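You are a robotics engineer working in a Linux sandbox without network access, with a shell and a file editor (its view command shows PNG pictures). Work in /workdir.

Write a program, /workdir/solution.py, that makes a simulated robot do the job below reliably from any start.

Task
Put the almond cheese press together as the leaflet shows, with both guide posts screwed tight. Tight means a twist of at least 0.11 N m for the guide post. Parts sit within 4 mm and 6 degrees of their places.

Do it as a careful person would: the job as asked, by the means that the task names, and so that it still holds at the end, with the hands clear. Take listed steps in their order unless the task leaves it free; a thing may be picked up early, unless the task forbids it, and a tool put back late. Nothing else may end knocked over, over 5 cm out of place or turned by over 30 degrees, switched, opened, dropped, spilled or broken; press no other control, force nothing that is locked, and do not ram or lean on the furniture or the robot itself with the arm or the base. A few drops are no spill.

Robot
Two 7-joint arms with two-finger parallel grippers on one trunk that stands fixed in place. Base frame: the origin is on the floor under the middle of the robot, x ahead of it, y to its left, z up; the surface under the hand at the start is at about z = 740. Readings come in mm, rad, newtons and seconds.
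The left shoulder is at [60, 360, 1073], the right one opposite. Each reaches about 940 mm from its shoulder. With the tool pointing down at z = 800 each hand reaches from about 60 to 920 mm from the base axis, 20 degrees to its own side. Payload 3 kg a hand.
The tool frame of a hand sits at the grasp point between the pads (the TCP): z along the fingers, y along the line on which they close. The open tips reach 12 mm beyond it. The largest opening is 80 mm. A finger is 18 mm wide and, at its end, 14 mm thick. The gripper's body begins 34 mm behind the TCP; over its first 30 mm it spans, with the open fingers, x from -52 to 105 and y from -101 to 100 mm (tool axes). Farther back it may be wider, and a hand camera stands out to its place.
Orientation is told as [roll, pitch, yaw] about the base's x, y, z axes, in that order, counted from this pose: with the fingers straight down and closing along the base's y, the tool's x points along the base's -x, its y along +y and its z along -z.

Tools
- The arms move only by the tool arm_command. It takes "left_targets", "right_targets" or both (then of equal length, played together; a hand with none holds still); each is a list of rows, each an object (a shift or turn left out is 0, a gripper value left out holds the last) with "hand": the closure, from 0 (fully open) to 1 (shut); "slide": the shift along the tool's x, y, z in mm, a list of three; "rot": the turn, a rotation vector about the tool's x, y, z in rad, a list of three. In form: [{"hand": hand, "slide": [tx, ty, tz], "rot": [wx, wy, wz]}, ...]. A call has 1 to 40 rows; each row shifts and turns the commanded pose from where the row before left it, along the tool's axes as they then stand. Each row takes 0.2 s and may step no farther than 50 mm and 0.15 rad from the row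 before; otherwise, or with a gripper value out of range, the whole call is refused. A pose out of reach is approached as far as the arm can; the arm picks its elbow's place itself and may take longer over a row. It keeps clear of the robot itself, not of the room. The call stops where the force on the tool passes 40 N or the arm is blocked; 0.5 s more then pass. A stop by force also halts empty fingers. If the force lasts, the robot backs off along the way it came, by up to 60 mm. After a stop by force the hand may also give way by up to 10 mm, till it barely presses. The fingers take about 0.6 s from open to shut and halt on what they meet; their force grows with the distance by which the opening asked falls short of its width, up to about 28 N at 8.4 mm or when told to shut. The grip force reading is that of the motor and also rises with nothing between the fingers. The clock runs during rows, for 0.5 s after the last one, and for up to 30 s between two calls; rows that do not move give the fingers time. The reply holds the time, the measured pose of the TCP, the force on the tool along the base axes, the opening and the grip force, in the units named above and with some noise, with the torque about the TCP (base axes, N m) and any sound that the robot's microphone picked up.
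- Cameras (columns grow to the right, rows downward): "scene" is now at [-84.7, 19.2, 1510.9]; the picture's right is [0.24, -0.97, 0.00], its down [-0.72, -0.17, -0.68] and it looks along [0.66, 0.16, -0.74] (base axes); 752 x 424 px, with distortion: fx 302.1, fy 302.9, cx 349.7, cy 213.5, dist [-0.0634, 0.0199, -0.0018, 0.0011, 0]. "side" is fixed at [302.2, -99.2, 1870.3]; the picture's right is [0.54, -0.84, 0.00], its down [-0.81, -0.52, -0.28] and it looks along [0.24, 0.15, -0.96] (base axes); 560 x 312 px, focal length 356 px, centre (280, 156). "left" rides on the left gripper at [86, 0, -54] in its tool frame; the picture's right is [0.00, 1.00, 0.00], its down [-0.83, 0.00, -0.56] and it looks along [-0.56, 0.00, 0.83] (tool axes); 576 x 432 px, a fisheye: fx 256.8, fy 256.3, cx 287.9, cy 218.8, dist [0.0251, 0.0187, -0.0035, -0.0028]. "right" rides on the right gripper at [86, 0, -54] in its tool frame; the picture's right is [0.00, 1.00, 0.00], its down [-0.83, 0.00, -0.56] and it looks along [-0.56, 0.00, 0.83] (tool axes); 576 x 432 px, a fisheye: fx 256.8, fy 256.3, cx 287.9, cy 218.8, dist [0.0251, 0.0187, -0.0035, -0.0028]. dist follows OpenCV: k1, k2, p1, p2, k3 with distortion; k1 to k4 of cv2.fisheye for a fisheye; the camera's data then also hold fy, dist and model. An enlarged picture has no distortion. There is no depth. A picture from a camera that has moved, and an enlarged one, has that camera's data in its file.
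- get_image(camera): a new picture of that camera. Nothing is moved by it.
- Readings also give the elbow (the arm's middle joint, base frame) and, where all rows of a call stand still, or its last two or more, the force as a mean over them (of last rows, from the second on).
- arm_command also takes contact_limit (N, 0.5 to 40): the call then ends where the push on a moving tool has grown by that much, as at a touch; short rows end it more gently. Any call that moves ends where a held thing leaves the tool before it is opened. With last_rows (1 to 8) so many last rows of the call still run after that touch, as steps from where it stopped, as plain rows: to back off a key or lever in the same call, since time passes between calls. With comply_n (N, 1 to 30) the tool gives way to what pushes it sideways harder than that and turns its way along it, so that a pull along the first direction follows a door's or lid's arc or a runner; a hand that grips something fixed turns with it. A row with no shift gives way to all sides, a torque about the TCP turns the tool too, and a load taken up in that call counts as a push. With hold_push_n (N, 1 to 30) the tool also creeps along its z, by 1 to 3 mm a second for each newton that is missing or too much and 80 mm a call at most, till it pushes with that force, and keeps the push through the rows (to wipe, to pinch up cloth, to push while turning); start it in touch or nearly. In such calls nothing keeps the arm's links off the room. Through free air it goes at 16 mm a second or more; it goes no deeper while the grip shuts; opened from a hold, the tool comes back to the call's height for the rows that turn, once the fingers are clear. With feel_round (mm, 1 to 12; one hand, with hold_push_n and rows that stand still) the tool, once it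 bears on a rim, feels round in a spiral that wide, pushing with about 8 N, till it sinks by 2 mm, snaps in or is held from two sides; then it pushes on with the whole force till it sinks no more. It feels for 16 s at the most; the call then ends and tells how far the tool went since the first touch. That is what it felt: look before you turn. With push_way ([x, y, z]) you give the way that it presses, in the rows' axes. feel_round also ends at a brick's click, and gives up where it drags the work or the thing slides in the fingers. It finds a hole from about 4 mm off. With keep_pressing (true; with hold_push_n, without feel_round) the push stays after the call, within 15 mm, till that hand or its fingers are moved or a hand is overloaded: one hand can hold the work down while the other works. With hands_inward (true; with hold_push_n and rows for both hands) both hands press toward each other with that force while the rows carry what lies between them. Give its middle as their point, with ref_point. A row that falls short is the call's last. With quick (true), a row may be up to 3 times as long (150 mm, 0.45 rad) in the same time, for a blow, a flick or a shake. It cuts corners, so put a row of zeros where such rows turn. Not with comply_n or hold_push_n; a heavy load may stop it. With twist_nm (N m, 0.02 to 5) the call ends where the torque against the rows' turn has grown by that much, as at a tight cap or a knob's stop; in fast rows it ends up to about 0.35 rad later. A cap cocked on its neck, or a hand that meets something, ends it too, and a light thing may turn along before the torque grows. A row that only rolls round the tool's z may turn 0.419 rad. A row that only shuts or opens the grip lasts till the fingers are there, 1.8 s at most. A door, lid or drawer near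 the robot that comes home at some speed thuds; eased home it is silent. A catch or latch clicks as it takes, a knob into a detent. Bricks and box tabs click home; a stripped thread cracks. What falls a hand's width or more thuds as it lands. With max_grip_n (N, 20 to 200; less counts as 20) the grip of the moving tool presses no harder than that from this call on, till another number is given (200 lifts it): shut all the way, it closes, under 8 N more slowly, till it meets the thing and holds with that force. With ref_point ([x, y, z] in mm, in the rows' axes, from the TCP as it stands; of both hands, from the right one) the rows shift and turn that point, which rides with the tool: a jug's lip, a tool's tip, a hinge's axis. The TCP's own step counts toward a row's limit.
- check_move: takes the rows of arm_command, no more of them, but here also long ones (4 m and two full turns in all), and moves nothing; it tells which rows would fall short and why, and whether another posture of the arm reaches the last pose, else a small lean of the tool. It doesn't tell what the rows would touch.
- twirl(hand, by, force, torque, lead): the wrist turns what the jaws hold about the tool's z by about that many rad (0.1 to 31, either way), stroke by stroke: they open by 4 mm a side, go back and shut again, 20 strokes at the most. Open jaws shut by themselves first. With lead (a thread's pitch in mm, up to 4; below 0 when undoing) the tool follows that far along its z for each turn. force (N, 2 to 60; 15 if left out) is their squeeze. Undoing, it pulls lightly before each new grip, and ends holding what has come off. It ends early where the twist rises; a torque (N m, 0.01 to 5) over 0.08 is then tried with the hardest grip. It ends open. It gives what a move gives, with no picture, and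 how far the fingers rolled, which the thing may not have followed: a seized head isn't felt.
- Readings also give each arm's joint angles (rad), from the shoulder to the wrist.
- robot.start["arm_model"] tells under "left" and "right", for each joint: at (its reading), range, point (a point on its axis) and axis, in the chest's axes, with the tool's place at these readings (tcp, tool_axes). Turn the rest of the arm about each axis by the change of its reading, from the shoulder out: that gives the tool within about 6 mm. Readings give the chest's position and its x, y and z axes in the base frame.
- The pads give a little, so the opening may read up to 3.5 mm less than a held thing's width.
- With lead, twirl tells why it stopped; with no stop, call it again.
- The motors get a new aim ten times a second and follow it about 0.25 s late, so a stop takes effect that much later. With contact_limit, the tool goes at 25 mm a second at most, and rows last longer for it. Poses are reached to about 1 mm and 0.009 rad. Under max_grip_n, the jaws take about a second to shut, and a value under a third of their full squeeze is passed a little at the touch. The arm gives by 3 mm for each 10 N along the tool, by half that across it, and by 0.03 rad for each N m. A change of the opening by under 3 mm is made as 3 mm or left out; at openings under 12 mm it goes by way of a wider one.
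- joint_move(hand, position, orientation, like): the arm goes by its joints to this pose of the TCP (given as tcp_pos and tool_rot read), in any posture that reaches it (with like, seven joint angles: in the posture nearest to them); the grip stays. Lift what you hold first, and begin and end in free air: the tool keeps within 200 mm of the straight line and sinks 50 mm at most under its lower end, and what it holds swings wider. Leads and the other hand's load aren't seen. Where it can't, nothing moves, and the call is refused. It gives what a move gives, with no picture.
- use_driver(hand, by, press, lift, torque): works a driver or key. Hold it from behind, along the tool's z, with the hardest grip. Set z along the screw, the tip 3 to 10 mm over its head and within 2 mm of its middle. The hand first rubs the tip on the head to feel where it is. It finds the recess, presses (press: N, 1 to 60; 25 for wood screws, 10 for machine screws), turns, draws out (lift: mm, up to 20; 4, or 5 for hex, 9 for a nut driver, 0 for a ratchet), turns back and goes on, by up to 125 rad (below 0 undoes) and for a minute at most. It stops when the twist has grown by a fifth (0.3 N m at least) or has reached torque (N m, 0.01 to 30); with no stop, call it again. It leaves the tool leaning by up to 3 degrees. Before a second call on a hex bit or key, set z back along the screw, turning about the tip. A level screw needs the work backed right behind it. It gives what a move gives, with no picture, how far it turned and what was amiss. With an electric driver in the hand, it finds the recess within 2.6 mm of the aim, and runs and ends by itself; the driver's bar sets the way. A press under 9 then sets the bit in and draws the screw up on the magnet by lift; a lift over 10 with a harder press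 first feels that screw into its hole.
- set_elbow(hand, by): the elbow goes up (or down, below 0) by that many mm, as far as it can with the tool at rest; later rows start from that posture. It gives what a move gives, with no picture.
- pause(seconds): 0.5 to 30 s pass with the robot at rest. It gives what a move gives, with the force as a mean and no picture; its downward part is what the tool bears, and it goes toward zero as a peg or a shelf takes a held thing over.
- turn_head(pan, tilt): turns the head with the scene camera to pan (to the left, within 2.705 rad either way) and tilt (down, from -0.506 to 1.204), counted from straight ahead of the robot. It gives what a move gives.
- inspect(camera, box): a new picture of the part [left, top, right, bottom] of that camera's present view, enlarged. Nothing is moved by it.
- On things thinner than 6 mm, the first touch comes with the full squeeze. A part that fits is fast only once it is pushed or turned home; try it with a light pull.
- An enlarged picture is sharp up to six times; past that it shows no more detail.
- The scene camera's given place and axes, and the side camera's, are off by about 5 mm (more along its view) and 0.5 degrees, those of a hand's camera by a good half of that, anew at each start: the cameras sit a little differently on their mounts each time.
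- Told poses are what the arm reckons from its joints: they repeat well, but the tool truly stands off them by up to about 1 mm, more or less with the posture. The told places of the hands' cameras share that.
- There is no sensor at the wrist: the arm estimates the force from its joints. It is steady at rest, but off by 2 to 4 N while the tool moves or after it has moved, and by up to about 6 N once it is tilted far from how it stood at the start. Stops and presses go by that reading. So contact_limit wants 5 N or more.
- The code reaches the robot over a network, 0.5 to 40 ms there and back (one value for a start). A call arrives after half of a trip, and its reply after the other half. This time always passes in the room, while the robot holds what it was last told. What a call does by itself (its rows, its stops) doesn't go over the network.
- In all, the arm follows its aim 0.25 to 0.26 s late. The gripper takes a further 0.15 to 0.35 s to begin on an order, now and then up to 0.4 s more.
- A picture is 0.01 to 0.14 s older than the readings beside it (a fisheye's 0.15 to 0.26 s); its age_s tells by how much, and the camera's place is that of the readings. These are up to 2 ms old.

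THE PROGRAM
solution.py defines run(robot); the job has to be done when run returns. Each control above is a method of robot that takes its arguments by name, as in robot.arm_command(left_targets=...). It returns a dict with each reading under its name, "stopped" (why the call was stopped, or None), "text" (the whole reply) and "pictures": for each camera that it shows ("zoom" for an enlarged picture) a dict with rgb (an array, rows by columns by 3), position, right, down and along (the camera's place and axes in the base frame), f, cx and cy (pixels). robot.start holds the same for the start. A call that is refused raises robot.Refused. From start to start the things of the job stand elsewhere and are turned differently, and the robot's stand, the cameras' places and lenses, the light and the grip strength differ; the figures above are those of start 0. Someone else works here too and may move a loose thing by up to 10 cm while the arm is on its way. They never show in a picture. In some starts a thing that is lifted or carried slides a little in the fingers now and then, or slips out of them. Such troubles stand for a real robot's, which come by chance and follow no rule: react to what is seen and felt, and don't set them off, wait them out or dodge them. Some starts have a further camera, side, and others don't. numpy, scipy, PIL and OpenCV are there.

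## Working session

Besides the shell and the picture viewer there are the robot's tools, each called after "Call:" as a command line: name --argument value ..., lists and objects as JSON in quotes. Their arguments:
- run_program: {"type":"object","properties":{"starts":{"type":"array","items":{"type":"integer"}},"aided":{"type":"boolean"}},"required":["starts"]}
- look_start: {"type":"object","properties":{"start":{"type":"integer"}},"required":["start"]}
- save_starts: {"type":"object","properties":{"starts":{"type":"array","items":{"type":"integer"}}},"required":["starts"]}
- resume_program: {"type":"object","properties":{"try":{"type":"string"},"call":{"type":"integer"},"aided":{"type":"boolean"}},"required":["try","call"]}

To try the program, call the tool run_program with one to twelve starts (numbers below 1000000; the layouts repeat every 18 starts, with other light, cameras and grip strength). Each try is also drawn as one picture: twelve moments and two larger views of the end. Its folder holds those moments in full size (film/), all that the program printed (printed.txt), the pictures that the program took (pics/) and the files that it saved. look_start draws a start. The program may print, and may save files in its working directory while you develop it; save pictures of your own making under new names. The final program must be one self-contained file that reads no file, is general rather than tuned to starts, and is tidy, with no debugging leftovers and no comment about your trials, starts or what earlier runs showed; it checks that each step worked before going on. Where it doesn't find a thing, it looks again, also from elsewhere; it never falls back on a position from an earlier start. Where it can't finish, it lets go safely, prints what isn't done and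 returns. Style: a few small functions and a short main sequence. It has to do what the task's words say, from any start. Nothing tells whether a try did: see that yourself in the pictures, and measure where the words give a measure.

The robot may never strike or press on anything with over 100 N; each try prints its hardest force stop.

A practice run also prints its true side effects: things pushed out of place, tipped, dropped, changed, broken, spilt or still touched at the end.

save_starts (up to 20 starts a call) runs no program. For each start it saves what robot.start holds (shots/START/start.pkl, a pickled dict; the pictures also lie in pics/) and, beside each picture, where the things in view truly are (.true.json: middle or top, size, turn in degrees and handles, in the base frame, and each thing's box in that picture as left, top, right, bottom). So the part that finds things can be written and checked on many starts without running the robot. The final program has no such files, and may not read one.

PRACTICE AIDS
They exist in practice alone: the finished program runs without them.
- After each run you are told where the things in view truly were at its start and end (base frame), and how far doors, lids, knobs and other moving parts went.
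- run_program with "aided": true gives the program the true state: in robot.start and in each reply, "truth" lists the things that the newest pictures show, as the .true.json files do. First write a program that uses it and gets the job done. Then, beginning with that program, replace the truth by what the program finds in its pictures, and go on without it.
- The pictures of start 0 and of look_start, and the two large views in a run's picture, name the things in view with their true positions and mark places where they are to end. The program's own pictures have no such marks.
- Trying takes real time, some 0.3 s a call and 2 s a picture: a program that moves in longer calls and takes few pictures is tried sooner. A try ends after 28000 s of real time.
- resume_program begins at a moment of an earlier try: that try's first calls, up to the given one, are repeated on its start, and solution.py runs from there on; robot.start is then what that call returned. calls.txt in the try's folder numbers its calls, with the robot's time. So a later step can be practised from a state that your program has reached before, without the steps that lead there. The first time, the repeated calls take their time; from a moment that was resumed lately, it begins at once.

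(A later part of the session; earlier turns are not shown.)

```bash
cd /workdir/dev; cat b_vision.py c_find.py
```

```text
# ---------------------------------------------------------------- pictures

def camera_pose(pic):
    T = np.eye(4)
    T[:3, :3] = Rotation.from_matrix(np.array([pic["right"], pic["down"], pic["along"]]).T).as_matrix()
    T[:3, 3] = pic["position"]
    return T


def pixels(pic, camera, points):
    """Where points appear in a picture with the lens of pic, taken from the pose camera."""
    x, y, z = np.moveaxis(carry(inv(camera), points), -1, 0)
    if pic.get("model") == "fisheye":
        radius = np.hypot(x, y) + 1e-9
        angle = np.arctan2(radius, z)
        scale = angle * np.polyval([*pic["dist"][::-1], 1], angle ** 2) / radius
    else:
        scale = 1 / np.maximum(z, 1.0)
        if "dist" in pic:
            scale = scale * np.polyval([*pic["dist"][1::-1], 1], (x * x + y * y) * scale ** 2)
    return np.stack([pic["f"] * x * scale + pic["cx"], pic.get("fy", pic["f"]) * y * scale + pic["cy"]], -1)


def sample(image, uv):
    """Interpolated values of an image at a 2-D array of pixels, 0 outside it."""
    uv = uv.astype(np.float32)
    return np.concatenate([cv2.remap(image, part, None, cv2.INTER_LINEAR)
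                           for part in np.array_split(uv, 1 + len(uv) // 30000)])


OPPONENT = np.array([[1 / 3, 1 / 3, 1 / 3], [2, -2, 0], [0.5, 0.5, -1]], np.float32)


class View:
    """A picture, the pose of its camera and the robot's own parts that may block it."""

    def __init__(self, pic, T, blockers=()):
        self.pic, self.T, self.blockers = pic, T, list(blockers)
        self.eye = self.T[:3, 3]
        logs = np.log(pic["rgb"].astype(np.float32) + 20)
        self.colour = cv2.GaussianBlur(logs @ OPPONENT.T, (0, 0), 1.0)
        gx, gy = (cv2.Sobel(self.colour, -1, *d, scale=1 / 8) for d in ((1, 0), (0, 1)))
        strength = np.sqrt((gx * gx + gy * gy).sum(2, keepdims=True))
        doubled = np.dstack([(gx * gx - gy * gy).sum(2), 2 * (gx * gy).sum(2)])
        self.orientation = doubled / (strength ** 2 + 0.035 ** 2)

    def pixels(self, points):
        return pixels(self.pic, self.T, points)

    def pixel_size(self, points):
        return norm(points - self.eye, axis=-1) / self.pic["f"]

    def contains(self, uv):
        size = np.array(self.colour.shape[1::-1])
        lens = size[0] / 2 if self.pic.get("model") == "fisheye" else np.inf
        return ((uv > 3) & (uv < size - 4)).all(-1) & (norm(uv - size / 2, axis=-1) < lens)

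    def edges(self, things, others=(), spacing=4.0):
        """Visible edge points so many pixels apart, their pixels and the edges' normals in the picture."""
        points, ways = edges(things, self.eye, self.blockers + list(others))
        uv = self.pixels(points)
        along = self.pixels(points + 0.1 * ways) - uv
        normals = along[:, ::-1] * [1, -1] / (norm(along, axis=1, keepdims=True) + 1e-9)
        keep = np.flatnonzero(self.contains(uv))
        keep = keep[np.unique(uv[keep] // spacing @ [1, 1e6], return_index=True)[1]]
        return points[keep], uv[keep], normals[keep]

    def agreement(self, uv, normals, blur):
        """For each row of pixels: how well the picture's edges run the way the model's do."""
        field = cv2.GaussianBlur(self.orientation, (0, 0), max(blur, 0.3))
        x, y = normals.T
        return (sample(field, uv) * np.c_[x * x - y * y, 2 * x * y]).sum(2).mean(1)

    def match(self, things, others, radius):
        """For each visible edge point: its normal, the nearest clear edge along it, and if there is one."""
        points, uv, normals = self.edges(things, others)
        if len(points) == 0:
            return points, normals, uv, np.zeros(0, bool)
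        steps = np.linspace(-1, 1, 41)
        span = np.maximum(radius / self.pixel_size(points), 2.0)
        line = uv[:, None] + (span[:, None] * steps)[..., None] * normals[:, None]
        half = 0.8 * normals[:, None]
        change = norm(sample(self.colour, line + half) - sample(self.colour, line - half), axis=2)
        peaks = np.pad((change[:, 1:-1] >= change[:, :-2]) & (change[:, 1:-1] > change[:, 2:]), ((0, 0), (1, 1)))
        merit = change * peaks * np.exp(-steps ** 2)
        return points, normals, line[np.arange(len(uv)), merit.argmax(1)], merit.max(1) > 0.03


def shifted(things, move):
    return [t.at(move @ t.T) for t in things]


def search(views, things, frame, grid, others=(), step=1.5):
    """The move, among the twists of the grid about frame, that lays the things best on the pictures."""
    turns, scores = Rotation.from_rotvec(grid[:, 3:]).as_matrix(), -1e-9 * norm(grid, axis=1)
    for view in views:
        points, _, normals = view.edges(things, others)
        if len(points) >= 10:
            keep = slice(None, None, 1 + len(points) * len(views) // 200)
            local, blur = carry(inv(frame), points[keep]), 0.5 * step / view.pixel_size(points).mean()
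            for k in np.array_split(np.arange(len(grid)), 1 + len(grid) // 4000):
                moved = local @ turns[k].transpose(0, 2, 1) + grid[k, None, :3]
                scores[k] += view.agreement(view.pixels(carry(frame, moved)), normals[keep], blur)
    return about(frame, grid[scores.argmax()])


def grid_of(*axes):
    """All twists with each component within (limit, step), or 0 where the axis is given as 0."""
    ranges = [np.arange(-a[0], a[0] + 1e-6, a[1]) if a else [0.0] for a in axes]
    return np.array(list(itertools.product(*ranges)))


def refine(views, things, frame, sigma, others=(), radii=(2.5, 1.2, 0.7), mount=np.zeros(6), pivot=np.eye(4)):
    """Fit a rigid group of things to the pictures' edges.

    sigma and mount tell how far the group (about frame) and the camera (about pivot) may be off.
    Returns the group's move, the camera's correction and the share of the edges that were found.
    """
    scale, x = np.r_[sigma, mount], np.zeros(12)

    def unpack(x):
        return about(frame, x[:6] * sigma), about(pivot, x[6:] * mount)

    for radius in radii:
        move, fix = unpack(x)
        found = [View.match(corrected(v, fix), shifted(things, move), others, radius) for v in views]
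        back = inv(move)

        def gaps(x):
            move, fix = unpack(x)
            return np.concatenate([((pixels(v.pic, v.T @ fix, carry(move @ back, p)) - hit) * n).sum(1)
                                   * v.pixel_size(p) for v, (p, n, hit, _) in zip(views, found)])

        valid = np.concatenate([f[3] for f in found])
        if valid.sum() < 10:
            return np.eye(4), np.eye(4), 0.0
        start, gap = x, gaps(x)
        slope = np.array([(gaps(x + 1e-3 * e) - gap) * 1e3 if s else 0 * gap for e, s in zip(np.eye(12), scale)]).T
        for _ in range(5):
            error = gap + slope @ (x - start)
            weight = valid / (1 + (4 * error / radius) ** 2) * 600 * len(views) / len(gap)
            x = x - np.linalg.solve(slope.T @ (weight[:, None] * slope) + np.eye(12), slope.T @ (weight * error) + x)
    size = np.concatenate([v.pixel_size(f[0]) for v, f in zip(views, found)])
    return *unpack(x), float(np.mean(valid & (np.abs(gaps(x)) < np.maximum(0.4, 0.8 * size))))


def corrected(view, fix):
    other = copy.copy(view)
    other.T = view.T @ fix
    other.eye = other.T[:3, 3]
    return other


# ---------------------------------------------------------------- finding things

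COUNT = {"base": 1, "leaflet": 1, "board": 1, "bar": 1, "stand": 1, "post": 2, "tray": 1,
         "mould": 2, "follower": 2, "weight": 2}
ROUND = ("post", "mould", "follower", "weight")
REVERSIBLE = ("weight", "bar")
# Bounds on (brightness, redness), both counted from the table's green.
WOOD, PALE = ((-0.7, 0.42), (1.5, 1.2)), ((-0.4, 0.11), (2.0, 0.42))
COLOURS = {"leaflet": PALE, "tray": PALE, "mould": PALE,
           "follower": ((-1.5, 0.38), (0.2, 1.2)), "weight": ((-2.0, 0.06), (-0.1, 0.42))}
AREA = np.array(list(itertools.product(np.arange(260, 1021, 5.0), np.arange(-500, 701, 5.0), [0.0])))


def tint(view):
    """Brightness and redness of each pixel, counted from the table's green."""
    uv = view.pixels(AREA[::13] + [0, 0, TABLE])
    seen = sample(view.colour, uv[view.contains(uv), None])[:, 0]
    seen = seen[seen[:, 0] > 3.6]
    green = np.median(seen[seen[:, 1] <= np.percentile(seen[:, 1], 50)], axis=0)
    return (view.colour - green)[..., :2]


def colouring(view, kind):
    low, high = COLOURS.get(kind, WOOD)
    colour = tint(view)
    return ((colour > low) & (colour < high)).all(2)


def silhouettes(view, things):
    mask = np.zeros(view.colour.shape[:2], np.uint8)
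    for thing in things:
        for s in thing.solids:
            uv = view.pixels(carry(thing.T, skin(s))).clip(-3000, 3000)
            cv2.fillConvexPoly(mask, cv2.convexHull(np.int32(uv.round())), 1)
    return mask


def guesses(view, model, known):
    """Rough poses in which a model may lie about, from its colour and its edges: (score, pose)."""
    coloured = cv2.blur(np.float32(colouring(view, model.kind) & (silhouettes(view, known) == 0)), (5, 5))
    turns = range(-110, -69, 2) if model.kind == "leaflet" else [0] if model.kind in ROUND else range(0, 180, 4)
    for yaw in np.radians(turns):
        points, cells = carry(pose(yaw=yaw), model.core()), AREA
        for probes, share in ((points.mean(0, keepdims=True), 0.2), (points[::5], 0.4), (points, 0.55)):
            if len(cells):
                cells = cells[sample(coloured, view.pixels(cells[:, None] + probes)).mean(1) > share]
        patches = (cells[:, :2] // 70) @ [100, 1]
        for patch in np.unique(patches):
            near = cells[patches == patch]
            middle = near.mean(0)
            rim, _, normals = view.edges([model.at(pose(*middle, yaw) @ model.T)])
            if len(rim) > 20:
                keep = slice(None, None, 1 + len(rim) // 120)
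                scores = view.agreement(view.pixels(rim[keep] + (near - middle)[:, None]), normals[keep],
                                        2.0 / view.pixel_size(middle + model.T[:3, 3]))
                yield scores.max(), pose(*near[scores.argmax()], yaw) @ model.T


def settle(view, things, others, reach=6.0, turn=0.05):
    """The level move that fits resting things to the picture."""
    frame = pose(*things[0].T[:3, 3])
    step = max(1.5, reach / 20)
    turning = len(things) > 1 or things[0].kind not in ROUND or lean(things[0].T) > 0.1
    grid = grid_of((reach, step), (reach, step), 0, 0, 0, turning and (turn, min(turn, step / 100)))
    rough = search([view], things, frame, grid, others, step)
    fine = refine([view], shifted(things, rough), rough @ frame, [3, 3, 1, 0, 0, 0.03 * turning],
                  others, (1.5 * step, 1.2, 0.7))[0]
    return lifted(fine @ rough, -fine[2, 3])


def in_sight(view, things, others):
    """The share of the things' edges that nothing else hides."""
    return len(view.edges(things, others, 0.01)[0]) / max(1, len(edges(things, view.eye)[0]))


def likeness(view, things, others):
    """How well the picture shows the things, from about 0 (not at all) to 1."""
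    _, uv, normals = view.edges(things, others)
    share = in_sight(view, things, others)
    return view.agreement(uv[None], normals, 0.7)[0] * share ** 0.3 if share > 0.2 else 0.0


def follow(view, things, others, reach, turn=0.05):
    """The move to where the picture shows the resting things, or None if it doesn't show them."""
    move = settle(view, things, others, reach, turn)
    return move if likeness(view, shifted(things, move), others) > 0.35 else None


def overlap(a, b):
    return a.distance(b.core()).min() < -3 or b.distance(a.core()).min() < -3


def confirm(candidates, known):
    """Those of the candidates (view, thing) that the pictures bear out, fitted, the best first."""
    fits, found = [], []
    for view, thing in candidates:
        thing = thing.at(settle(view, [thing], known) @ thing.T)
        fits.append((likeness(view, [thing], known), thing))
    for score, thing in sorted(fits, key=lambda fit: -fit[0]):
        if score > 0.42 and not any(overlap(thing, other) for other in known + found):
            found.append(thing)
    return found


def detect(views, kind, known):
    """The things of a kind that stand on the table and are not among the known ones."""
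    rest = pose(z=TABLE + 2, roll=np.radians(60)) if kind == "leaflet" else pose(z=TABLE)
    candidates = []
    for view in views:
        best = []
        for _, T in sorted(guesses(view, Thing(kind, rest), known), key=lambda guess: -guess[0]):
            if len(best) < 5 and all(norm((T - other)[:2] * [150, 0, 150, 1]) > 14 for other in best):
                best.append(T)
        candidates += [(view, Thing(kind, T)) for T in best]
    return confirm(candidates, known)


def attitudes(kind):
    """The ways in which a fallen part may be turned: (roll, pitch, yaw) in degrees."""
    yaws = np.arange(0, 360, 5)
    if kind in ROUND:
        return np.array(list(itertools.product([0], np.arange(0, 181, 7.5), yaws)))
    return np.array(list(itertools.product(np.arange(0, 181, 22.5), np.arange(-45, 46, 7.5), yaws)))


def sketches(views, kind, place, known, bare):
    """Rough poses, of all sorts, in which a part would fill the unexplained patches of its colour."""
    cells = np.stack(np.mgrid[-240:241:5, -240:241:5, -20:241:5], -1) + np.r_[place, TABLE]
    filled = np.zeros(cells.shape[:3], np.float32)
    for view in views:
        coloured = colouring(view, kind)
        evidence = np.where(silhouettes(view, known), 0.3 * coloured, 2.0 * coloured - 1)
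        filled += sample(np.float32(evidence), view.pixels(cells.reshape(-1, cells.shape[2], 3))).reshape(filled.shape)
    beyond = Delaunay(bare[:, :2]).find_simplex(cells[:, :, :1, :2]) < 0
    filled[(cells[..., 2] <= TABLE) | beyond] = -len(views)
    starts = np.argsort(uniform_filter(filled, 3), axis=None)[-1000:]
    core = Thing(kind, np.eye(4)).core()
    middle, strides, best = core.mean(0), np.array(filled.strides) // filled.itemsize, {}
    for angles in attitudes(kind):
        T = pose(0, 0, 0, *np.radians(angles[::-1])) @ pose(*-middle)
        scores = filled.take(starts[:, None] + np.int32(np.round(carry(T, core) / 5)) @ strides, mode="wrap").mean(1)
        score = scores.max() + 0.1 * (angles[:2] % 90 == 0).all()
        sort = tuple(np.round(2 * T[:3, 2]))
        if sort not in best or score > best[sort][0]:
            best[sort] = score, pose(*cells.reshape(-1, 3)[starts[scores.argmax()]]) @ T
    return [Thing(kind, T) for _, T in sorted(best.values(), key=lambda fit: -fit[0])[:40]]


def polish(views, thing, others, step):
    """A thing fitted to the pictures in all six degrees of freedom, from some steps off."""
    squares = ((thing.core() - thing.middle) @ thing.T[:3, :3]) ** 2
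    unit = np.r_[1, 1, 1, 1 / np.sqrt(squares.sum(1, keepdims=True) - squares).mean(0)]
    scatter = np.random.default_rng(0).normal(size=(1500, 6)) * unit
    for size in (step, step / 2):
        frame = pose(*thing.middle - thing.T[:3, 3]) @ thing.T
        thing = thing.at(search(views, [thing], frame, size * scatter, others, size) @ thing.T)
    return thing.at(refine(views, [thing], frame, 2 * step * unit, others, (step, step / 2))[0] @ thing.T)


def evidence(views, thing, others):
    """How much speaks for a pose: how well its edges show, how many they are, and that it rests on something."""
    gap = thing.bottom() - TABLE
    rests = -10 < gap and min([gap] + [other.distance(thing.surface()).min() for other in others]) < 12
    shown = sum(likeness(view, [thing], others) * len(view.edges([thing], others)[0]) ** 0.5 for view in views)
    return shown if rests else shown / 2


def upended(thing):
    height = thing.solids[0].high if thing.kind == "board" else max(s.high for s in thing.solids)
    return thing.at(thing.T @ pose(z=height, roll=np.pi))


def wrong_way_up(views, mould, others):
    """Whether the pictures belie which end of a mould is open: its mouth is shaded unevenly, its floor evenly."""
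    disc, votes = np.vstack([outline(rod(diameter, 0, 0))[0] for diameter in (20, 36, 50)]) + [0, 0, 55], 0
    for view, (sign, end) in itertools.product(views, ((1, mould), (-1, upended(mould)))):
        points, ray = carry(end.T, disc), view.eye - end.middle
        seen = ~np.any([t.hides(points, view.eye, 2) for t in view.blockers + others], axis=0)
        seen &= view.contains(view.pixels(points))
        if ray @ end.T[:3, 2] > 0.3 * norm(ray) and seen.mean() > 0.5:
            votes += sign * np.sign(0.1 - sample(view.colour, view.pixels(points[seen, None]))[..., 0].std())
    return votes > 0


def righted(thing):
    """The thing with its frame as upright as its symmetry allows, and level or on the table if it nearly is."""
    T = thing.T
    if thing.kind in REVERSIBLE and T[2, 2] < 0:
        T = upended(thing).T
    if thing.kind in ROUND:
        T = pose(*T[:3, 3], np.arctan2(T[1, 2], T[0, 2]), lean(T))
    if lean(T) < 0.06:
        T = pose(*T[:3, 3], heading(T))
    gap = thing.at(T).bottom() - TABLE
    return thing.at(lifted(T, -gap) if gap < 3 else T)


def locate(views, kind, place, known, bare, clues):
    """The part that lies near a place in whatever pose, even on other things, or None."""
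    known = [t for t in known if t.distance(np.r_[place, TABLE][None]) < 350]
    things = sketches(views, kind, place, known, bare) + clues
    for step, keep in ((5, 7), (3, 2), (1.5, 1)):
        things = sorted((polish(views, t, known, step) for t in things), key=lambda t: -evidence(views, t, known))
        things = things[:keep] + [upended(t) for t in things[:keep]]
    if np.mean([likeness(view, things[:1], known) for view in views]) < 0.35:
        return None
    best, reverse = things
    return righted(reverse if kind == "mould" and wrong_way_up(views, best, known) else best)


def chart(views, known):
    """The cells of bare table, and points that fill whatever else stands on it."""
    cells = AREA[(AREA[:, :2] % 10 == 0).all(1)] + [0, 0, TABLE]
    columns = cells[:, None] + np.arange(0, 131, 10)[:, None] * [0, 0, 1]
    bare, odd = np.zeros(len(cells), bool), np.zeros(columns.shape[:2], bool)
    for view in views:
        colour, uv = tint(view), view.pixels(columns)
        green = cv2.medianBlur(np.uint8((np.abs(colour[..., 1]) < 0.11) & (colour[..., 0] < 0.6)), 5)
        explained = cv2.dilate(silhouettes(view, known), np.ones((11, 11)))
        bare |= sample(np.float32(green), uv)[:, 0] > 0.5
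        odd |= sample(np.float32((green | explained) == 0), uv) > 0.5
    top = Delaunay(cells[bare, :2])
    inside = np.all([top.find_simplex(cells[:, :2] + d) >= 0 for d in ((20, 0), (-20, 0), (0, -20))], axis=0)
    return cells[bare], columns[np.logical_and.accumulate(odd, axis=1) & inside[:, None]]
```

```bash
cd /workdir/dev; cat d_arm.py e_cell.py
```

```text
# ---------------------------------------------------------------- one arm

# A hand pose has z up and the camera toward -x when the fingers point down; FLIP gives the tool frame.
FLIP = np.diag([-1.0, 1.0, -1.0, 1.0])
PALM = [Prism(48, 204, 34, 145), Prism(24, 34, 47, 85, 1.0, 40)]
BODY = PALM + [Prism(34, 24, 52, 87, 1.0, -89), Prism(50, 10, 70, 100, 1.0, -50), rod(92, 100, 260)]


def fingers(opening):
    return [Prism(18, thick, low, high, 1.0, 0.0, side * (opening + thick) / 2)
            for side in (-1, 1) for thick, low, high in ((14, -12, 9), (20, 9, 16), (27, 16, 34))]


class Arm:
    def __init__(self, robot, side):
        self.robot, self.side, self.sign = robot, side, 1 if side == "left" else -1
        self.shoulder = np.array([60, 360 * self.sign, 1073])
        self.home = pose(330, 710 * self.sign, 1100, 0.6 * self.sign)
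        self.load = self.hold = self.way = self.posture = None
        self.target, self.failures = self.home, []
        self.read(robot.start)
        self.lens = robot.start["pictures"][side]
        self.mount = inv(self.T) @ camera_pose(self.lens)

    def read(self, reply):
        self.T = pose(*reply[self.side + "_tcp_pos"], *reply[self.side + "_tool_rot"][::-1])
        self.opening, self.force = reply[self.side + "_grip_width"], norm(reply[self.side + "_contact_force"])
        self.joints = reply[self.side + "_joint angles"]
        if self.load:
            self.load.T = self.T @ self.hold
        return reply

    def call(self, control, **arguments):
        """Use one of the robot's controls; returns why it was stopped, or None."""
        try:
            return self.read(getattr(self.robot, control)(**arguments))["stopped"]
        except self.robot.Refused as refusal:
            raise Trouble(f"the {self.side} arm refused: {refusal}") from None

    def command(self, rows, **options):
        for k in range(0, len(rows), 40):
            stopped = self.call("arm_command", **{self.side + "_targets": rows[k:k + 40]}, **options)
            if stopped:
                return stopped
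        return None

    def wrist(self, T):
        """Where the wrist lies, in the hand's axes, with the hand at T."""
        toward = carry(inv(T), self.shoulder)[:2]
        return np.r_[88 * toward / norm(toward), 207]

    def roll(self, T):
        """How far the last joint is from the middle of its range, with the hand at T."""
        x, y, _ = self.wrist(T)
        return wrap(np.arctan2(y, -x) + self.sign * np.pi / 4)

    def stretch(self, T):
        return norm(carry(T, self.wrist(T)) - self.shoulder)

    def bend(self, T):
        """How far the hand at T is bent from the forearm with the elbow up: (sideways, inward)."""
        x, y, z = carry(T, self.wrist(T)) - self.shoulder
        span = norm([x, y, z])
        dip = np.arccos(min(1, (span ** 2 + 47600) / (786 * span))) + 0.21 - np.arcsin(z / span)
        return T[:3, 2] @ pose(yaw=np.arctan2(y, x), pitch=dip)[:3, 1:3]

    def strain(self, T):
        """About how many mm the pose T lies outside the arm's easy reach."""
        stretch, (sideways, inward) = self.stretch(T), self.bend(T)
        across = norm(carry(T, self.wrist(T)) - self.shoulder * [1, -1, 1])
        return max(0, 280 - T[0, 3], 290 - stretch, stretch - 706, 330 - across, 100 * (abs(self.roll(T)) - 2.6),
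                   100 * ((0.12 if abs(sideways) > 0.1 else -0.3) - inward))

    def reaches(self, T):
        return self.strain(T) == 0

    def path(self, start, goal, step, turn=0.13):
        """Poses along the straight line, turning the way that keeps the last joint in its range."""
        ends = []
        for T in (start, goal):
            roll, pitch, yaw = Rotation.from_matrix(T[:3, :3]).as_euler("xyz")
            x, y, _ = T[:3, 3] - self.shoulder
            expected = np.arctan2(y, x) - self.sign * np.pi / 4 + self.roll(T)
            ends.append(np.r_[T[:3, 3], expected + wrap(yaw - expected), pitch, roll])
        change = ends[1] - ends[0]
        count = int(max(norm(change[:3]) / step, norm(change[3:]) / turn)) + 1
        return [pose(*p) for p in np.linspace(*ends, count + 1)]

    def go(self, goal, step, **options):
        """One straight move; rows count in tenths of a mm and a degree, so each makes up for the last."""
        rows, aim = [], self.T @ FLIP
        for T in self.path(self.T, goal, step)[1:]:
            change = inv(aim) @ T @ FLIP
            slide = change[:3, 3].round(1)
            turn = np.radians(Rotation.from_matrix(change[:3, :3]).as_rotvec(degrees=True).round(1))
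            rows.append({"slide": slide.tolist(), "rot": turn.tolist()})
            aim = aim @ twist(np.r_[slide, turn])
        return self.command(rows, **options)

    def move(self, goal, within=3.0):
        """Move through free air till the hand is that near to the goal."""
        for _ in range(4):
            off = inv(goal) @ self.T
            if norm(off[:3, 3]) + 100 * Rotation.from_matrix(off[:3, :3]).magnitude() < within:
                return
            stopped = self.go(goal, 35.0)
            if stopped or self.force > 18:
                raise Trouble(f"the {self.side} hand was stopped: {stopped or 'something is in the way'}")
        if norm(goal[:3, 3] - self.T[:3, 3]) > 3:
            raise Trouble(f"the {self.side} hand fell short")

    def unwind(self):
        """At home: return to the first posture there, as the shoulder's joints drift with every round trip."""
        self.posture = self.posture or self.joints
        if abs(self.joints[0] - self.posture[0]) > 0.2:
            self.call("joint_move", hand=self.side, position=self.home[:3, 3].tolist(),
                      orientation=[0.0, 0.0, float(heading(self.home))], like=self.posture)

    def lower(self, goal):
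        """Go down gently to the goal or to a touch."""
        self.go(goal, 3.0, contact_limit=7)

    def press(self, **options):
        """Bear straight down for a moment or, with feel_round, while circling till the load sinks in."""
        self.command([{}] * 10, hold_push_n=11, push_way=(-(self.T @ FLIP)[2, :3]).tolist(), **options)

    def aim(self, T):
        """The pose that brings the load's foot to T with the hand turned as it now is."""
        return pose(*(T - self.T @ self.hold)[:3, 3]) @ self.T

    def holds(self):
        """Whether the fingers are as far apart as the grasp is wide."""
        return self.opening > 1.2 and abs(self.opening - self.way.grasp.width) < 4.5

    def grip(self, opening):
        self.command([{"hand": float(np.clip(1 - opening / 80, 0, 1))}])

    def look(self, things=(), margin=16):
        """A picture from the hand's camera, enlarged on the things if there are any."""
        self.command([{}])
        if things:
            uv = pixels(self.lens, self.T @ self.mount, np.vstack([t.surface() for t in things]))
            box = np.r_[uv.min(0) - margin, uv.max(0) + margin].clip([90, 10, 110, 30], [466, 390, 486, 410])
            pic = self.robot.inspect(camera=self.side, box=[int(b) for b in box])["pictures"]["zoom"]
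        else:
            pic = self.robot.get_image(camera=self.side)["pictures"][self.side]
        return View(pic, self.T @ self.mount, [Thing("hand", self.T @ pose(z=5), PALM),
                                               Thing("hand", self.T, fingers(self.opening + 5))])


# ---------------------------------------------------------------- the work place

class Cell:
    """The robot and what it knows of the table."""

    def __init__(self, robot):
        self.robot = robot
        self.arms = [Arm(robot, "left"), Arm(robot, "right")]
        self.press, self.loose, self.clues = [], [], []
        self.bare = self.clutter = np.zeros((0, 3))
        self.correction, self.surveyed = np.eye(4), False

    def others(self, *things):
        return [t for t in self.press + self.loose if t not in things]

    def obstacles(self, *without):
        return np.vstack([self.clutter] + [t.surface() for t in self.others(*without)])

    def lose(self, part, *poses):
        """Forget where a part is, and keep as clues where it was and may be."""
        (self.loose if part in self.loose else self.press).remove(part)
        self.clues += [part.at(T) for T in (part.T, *poses)]


def clearance(thing, points):
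    """How far a thing is from the points and from the table."""
    near = points[norm(points[:, :2] - thing.xy, axis=1) < 280]
    return thing.distance(near).min(initial=thing.bottom() - TABLE)


def body(arm, T):
    return Thing("hand", T, BODY + [Prism(130, 130, 140, 280, 65.0, *arm.wrist(T)[:2])])


def routes(arm, goal):
    """Ways up, across and down to the goal, the lowest first: direct, by a detour, or turning with a level hand."""
    for height in np.arange(min(arm.T[2, 3], goal[2, 3]), 1151, 15):
        first, last = (lifted(T, max(0, height - T[2, 3])) for T in (arm.T, goal))
        detours = [[]]
        if arm.load:
            x, y = (goal - arm.T)[:2, 3]
            middle = np.array_split(arm.path(first, last, 25.0), 2)[1][0]
            detours += [[pose(*bow * np.array([-y, x]) / (norm([x, y]) + 1)) @ middle] for bow in (-130, 130)]
            detours += [[pose(-170) @ last], [pose(-170) @ first]]
        if max(lean(first), lean(last)) > 0.1:
            detours.append([pose(520, 150 * arm.sign, T[2, 3], heading(T)) for T in (first, last)])
        for detour in detours:
            yield [first, *detour, last]


def best_route(arm, goal, points):
    """The first clear route within easy reach, or else the clear one that strains the arm least."""
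    def clear(T):
        moving = [body(arm, T), Thing("hand", T, fingers(arm.opening))]
        if arm.load:
            moving.append(arm.load.at(T @ arm.hold))
        return all(clearance(thing, points) > 20 for thing in moving)

    strained = []
    for stops in routes(arm, goal):
        poses = [T for a, b in zip(stops, stops[1:]) for T in arm.path(a, b, 25.0, 0.2)]
        strain = max(map(arm.strain, poses))
        if strain > 0:
            strained.append((strain, stops, poses))
        elif all(map(clear, poses)):
            return stops
    for _, stops, poses in sorted(strained, key=lambda route: route[0]):
        if all(map(clear, poses)):
            return stops
    raise Trouble(f"the {arm.side} hand has no free way")


def travel(cell, arm, goal):
    """Go to the goal no higher than the hand and its load need to stay clear, the other arm aside."""
    for other in cell.arms:
        if other is not arm and goal is not arm.home:
            park(cell, other)
    arm.target = goal
    for T in (*best_route(arm, goal, cell.obstacles(arm.load)), goal):
        arm.move(T)


def park(cell, arm):
    if norm(arm.T[:3, 3] - arm.home[:3, 3]) > 20:
        travel(cell, arm, arm.home)
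        arm.unwind()


def scene_views(cell):
    """With the arms aside: the head's whole picture and two enlarged halves of the table."""
    for arm in cell.arms:
        park(cell, arm)
    whole = cell.robot.get_image(camera="scene")["pictures"]["scene"]
    pics = [whole]
    for span in ((-470, 180), (0, 640)):
        uv = pixels(whole, camera_pose(whole), np.array([[x, y, z] for x, z in ((300, 740), (980, 840)) for y in span]))
        box = np.r_[uv.min(0), uv.max(0)].clip(0, whole["rgb"].shape[1::-1] * 2)
        pics.append(cell.robot.inspect(camera="scene", box=[int(b) for b in box])["pictures"]["zoom"])
    return [View(pic, camera_pose(pic) @ cell.correction) for pic in pics]


def look_round(cell, arm, thing):
    """Pictures of a thing from several sides and heights, as far as the hand reaches."""
    x, y = thing.xy - arm.shoulder[:2]
    shifts, views = sorted(itertools.product(range(-240, 151, 30), range(-90, 91, 30)), key=norm), []
    for turn, height in ((0, 1080), (-1.5, 990), (-0.7, 1040), (0, 990), (0.7, 1040), (1.5, 990)):
        for shift in shifts:
            T = pose(*thing.xy, height, np.arctan2(y, x)) @ pose(*shift, yaw=turn) @ pose(-150)
            if arm.reaches(T):
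                travel(cell, arm, T)
                views.append(arm.look([thing]))
                break
    if not views:
        raise Trouble(f"the {arm.side} camera cannot get near")
    return views


def align_pads(arm):
    """Shift a hand's camera so that it shows the finger pads where they are."""
    arm.grip(80)
    view = arm.look()
    view.blockers = []
    pads = [Thing("pads", arm.T, [Prism(19.1, 8.4, -10, 4, 0.3, 0.0, side * (arm.opening / 2 + 5.1)) for side in (-1, 1)])]
    rough = search([view], pads, arm.T, grid_of((12, 1.5), (12, 1.5), (12, 1.5), 0, 0, 0))
    fine, _, quality = refine([view], shifted(pads, rough), arm.T, [2, 2, 2, 0, 0, 0], [], (1.5, 1.0, 0.7))
    if quality < 0.5:
        raise Trouble(f"the {arm.side} camera does not show the finger pads")
    arm.mount = inv(fine @ rough @ arm.T) @ view.T


def align(views, base, sigma, mount, pivot=np.eye(4)):
    """Fit the base and a camera's mount together: first to where each view alone shows it, then to the edges."""
    points = base.core()
    seen = [view.pixels(carry(settle(view, [base], [], 40, 0.06), points)) for view in views]

    def gaps(x):
        moved, fix = carry(about(base.T, x[:6] * sigma), points), about(pivot, x[6:] * mount)
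        return np.r_[x, np.ravel([pixels(v.pic, v.T @ fix, moved) - uv for v, uv in zip(views, seen)]) / 10]

    x = least_squares(gaps, np.zeros(12), loss="soft_l1", f_scale=0.5).x
    base.T, rough = base.T @ twist(x[:6] * sigma), about(pivot, x[6:] * mount)
    views = [corrected(v, rough) for v in views]
    move, fix, quality = refine(views, [base], base.T, sigma, [], (3, 2, 1.2, 0.7), mount, pivot)
    if quality < 0.5:
        raise Trouble("the pictures of the base do not agree")
    base.T = move @ base.T
    return rough @ fix


def find_base(cell, views):
    """Find the base in the head's pictures, or else from above with a hand."""
    found = detect(views, "base", [])
    for arm in cell.arms:
        if not found:
            travel(cell, arm, pose(520, 150 * arm.sign, 1100))
            found = detect([arm.look()], "base", [])
    if not found:
        raise Trouble("the base is not to be seen")
    return found[0]


def calibrate(cell):
    """Find the base, and from it how the three cameras truly sit."""
    for arm in cell.arms:
        arm.move(lifted(arm.T, max(0, 1080 - arm.T[2, 3])))
        arm.move(arm.home)
        arm.unwind()
        align_pads(arm)
    cell.robot.turn_head(pan=0.12, tilt=0.82)
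    _, *halves = scene_views(cell)
    base = find_base(cell, halves)
    for arm in cell.arms[::-1]:
        views = look_round(cell, arm, base.at(base.T @ np.diag([1.3, 1.6, 1, 1])))
        arm.mount = arm.mount @ align(views, base, [30, 30, 0, 0, 0, 0.05], [0] * 3 + [0.007] * 3, inv(arm.mount))
    view = max(halves, key=lambda v: in_sight(v, [base], []))
    cell.correction = cell.correction @ align([view], base, [0] * 6, [5, 5, 10] + [0.01] * 3)
    cell.press = [base]


def move_press(cell, move):
    for thing in cell.press:
        thing.T = move @ thing.T


def find_press(cell, views):
    """Follow the press, which may have been pushed aside."""
    view = max(views, key=lambda v: in_sight(v, cell.press, []))
    wide = settle(view, cell.press, [], 120, 0.6)
    moves = [settle(view, shifted(cell.press, move), [], 9, 0.06) @ move for move in (np.eye(4), wide)]
    score, move = max(((likeness(view, shifted(cell.press, m), []), m) for m in moves), key=lambda fit: fit[0])
    if score < 0.3:
        raise Trouble("the press is not to be seen")
    move_press(cell, move)


def hunt(cell, kind):
    """Look from close by for a part that may lie in any way, first where it was last."""
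    clues = [t for t in cell.clues if t.kind == kind]
    last = (clues + cell.press)[0].xy
    places = [np.array(p) for p in itertools.product((450, 750), (-280, -20, 240, 500))]
    for place in [last] + sorted(places, key=lambda p: norm(p - last)):
        arm = min(cell.arms, key=lambda a: norm(a.shoulder[:2] - place))
        views = look_round(cell, arm, Thing("area", pose(*place, TABLE), [rod(380, 0, 60)]))
        part = locate(views, kind, place, cell.others(), cell.bare, clues)
        if part:
            return part
    raise Trouble(f"a {kind} is nowhere to be seen")


def survey(cell):
    """Find the press and all loose things anew: with the head, and what that misses with the hands."""
    whole, *halves = scene_views(cell)
    find_press(cell, halves)
    known = list(cell.press)
    for kind, count in COUNT.items():
        count -= sum(t.kind == kind for t in known)
        views = [whole] if kind == "leaflet" else halves
        hints = [t for t in cell.loose if t.kind == kind]
        if kind == "post":
            hints += [Thing(kind, t.T @ pose(x, 0, 14)) for t in known if t.kind == "stand" for x in (-32, 32)]
        found = confirm(itertools.product(views, hints), known)
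        if len(found) < count:
            doubtful = any(t.kind == kind for t in cell.clues)
            (cell.clues if doubtful else found).extend(detect(views, kind, known + found))
        known += found[:count]
    cell.loose = known[len(cell.press):]
    cell.bare, cell.clutter = chart(halves, known)
    for kind in HOLDS:
        while sum(t.kind == kind for t in cell.others()) < COUNT[kind]:
            cell.loose.append(hunt(cell, kind))
            cell.bare, cell.clutter = chart(halves, cell.others())
    cell.clues, cell.surveyed = [], True
```

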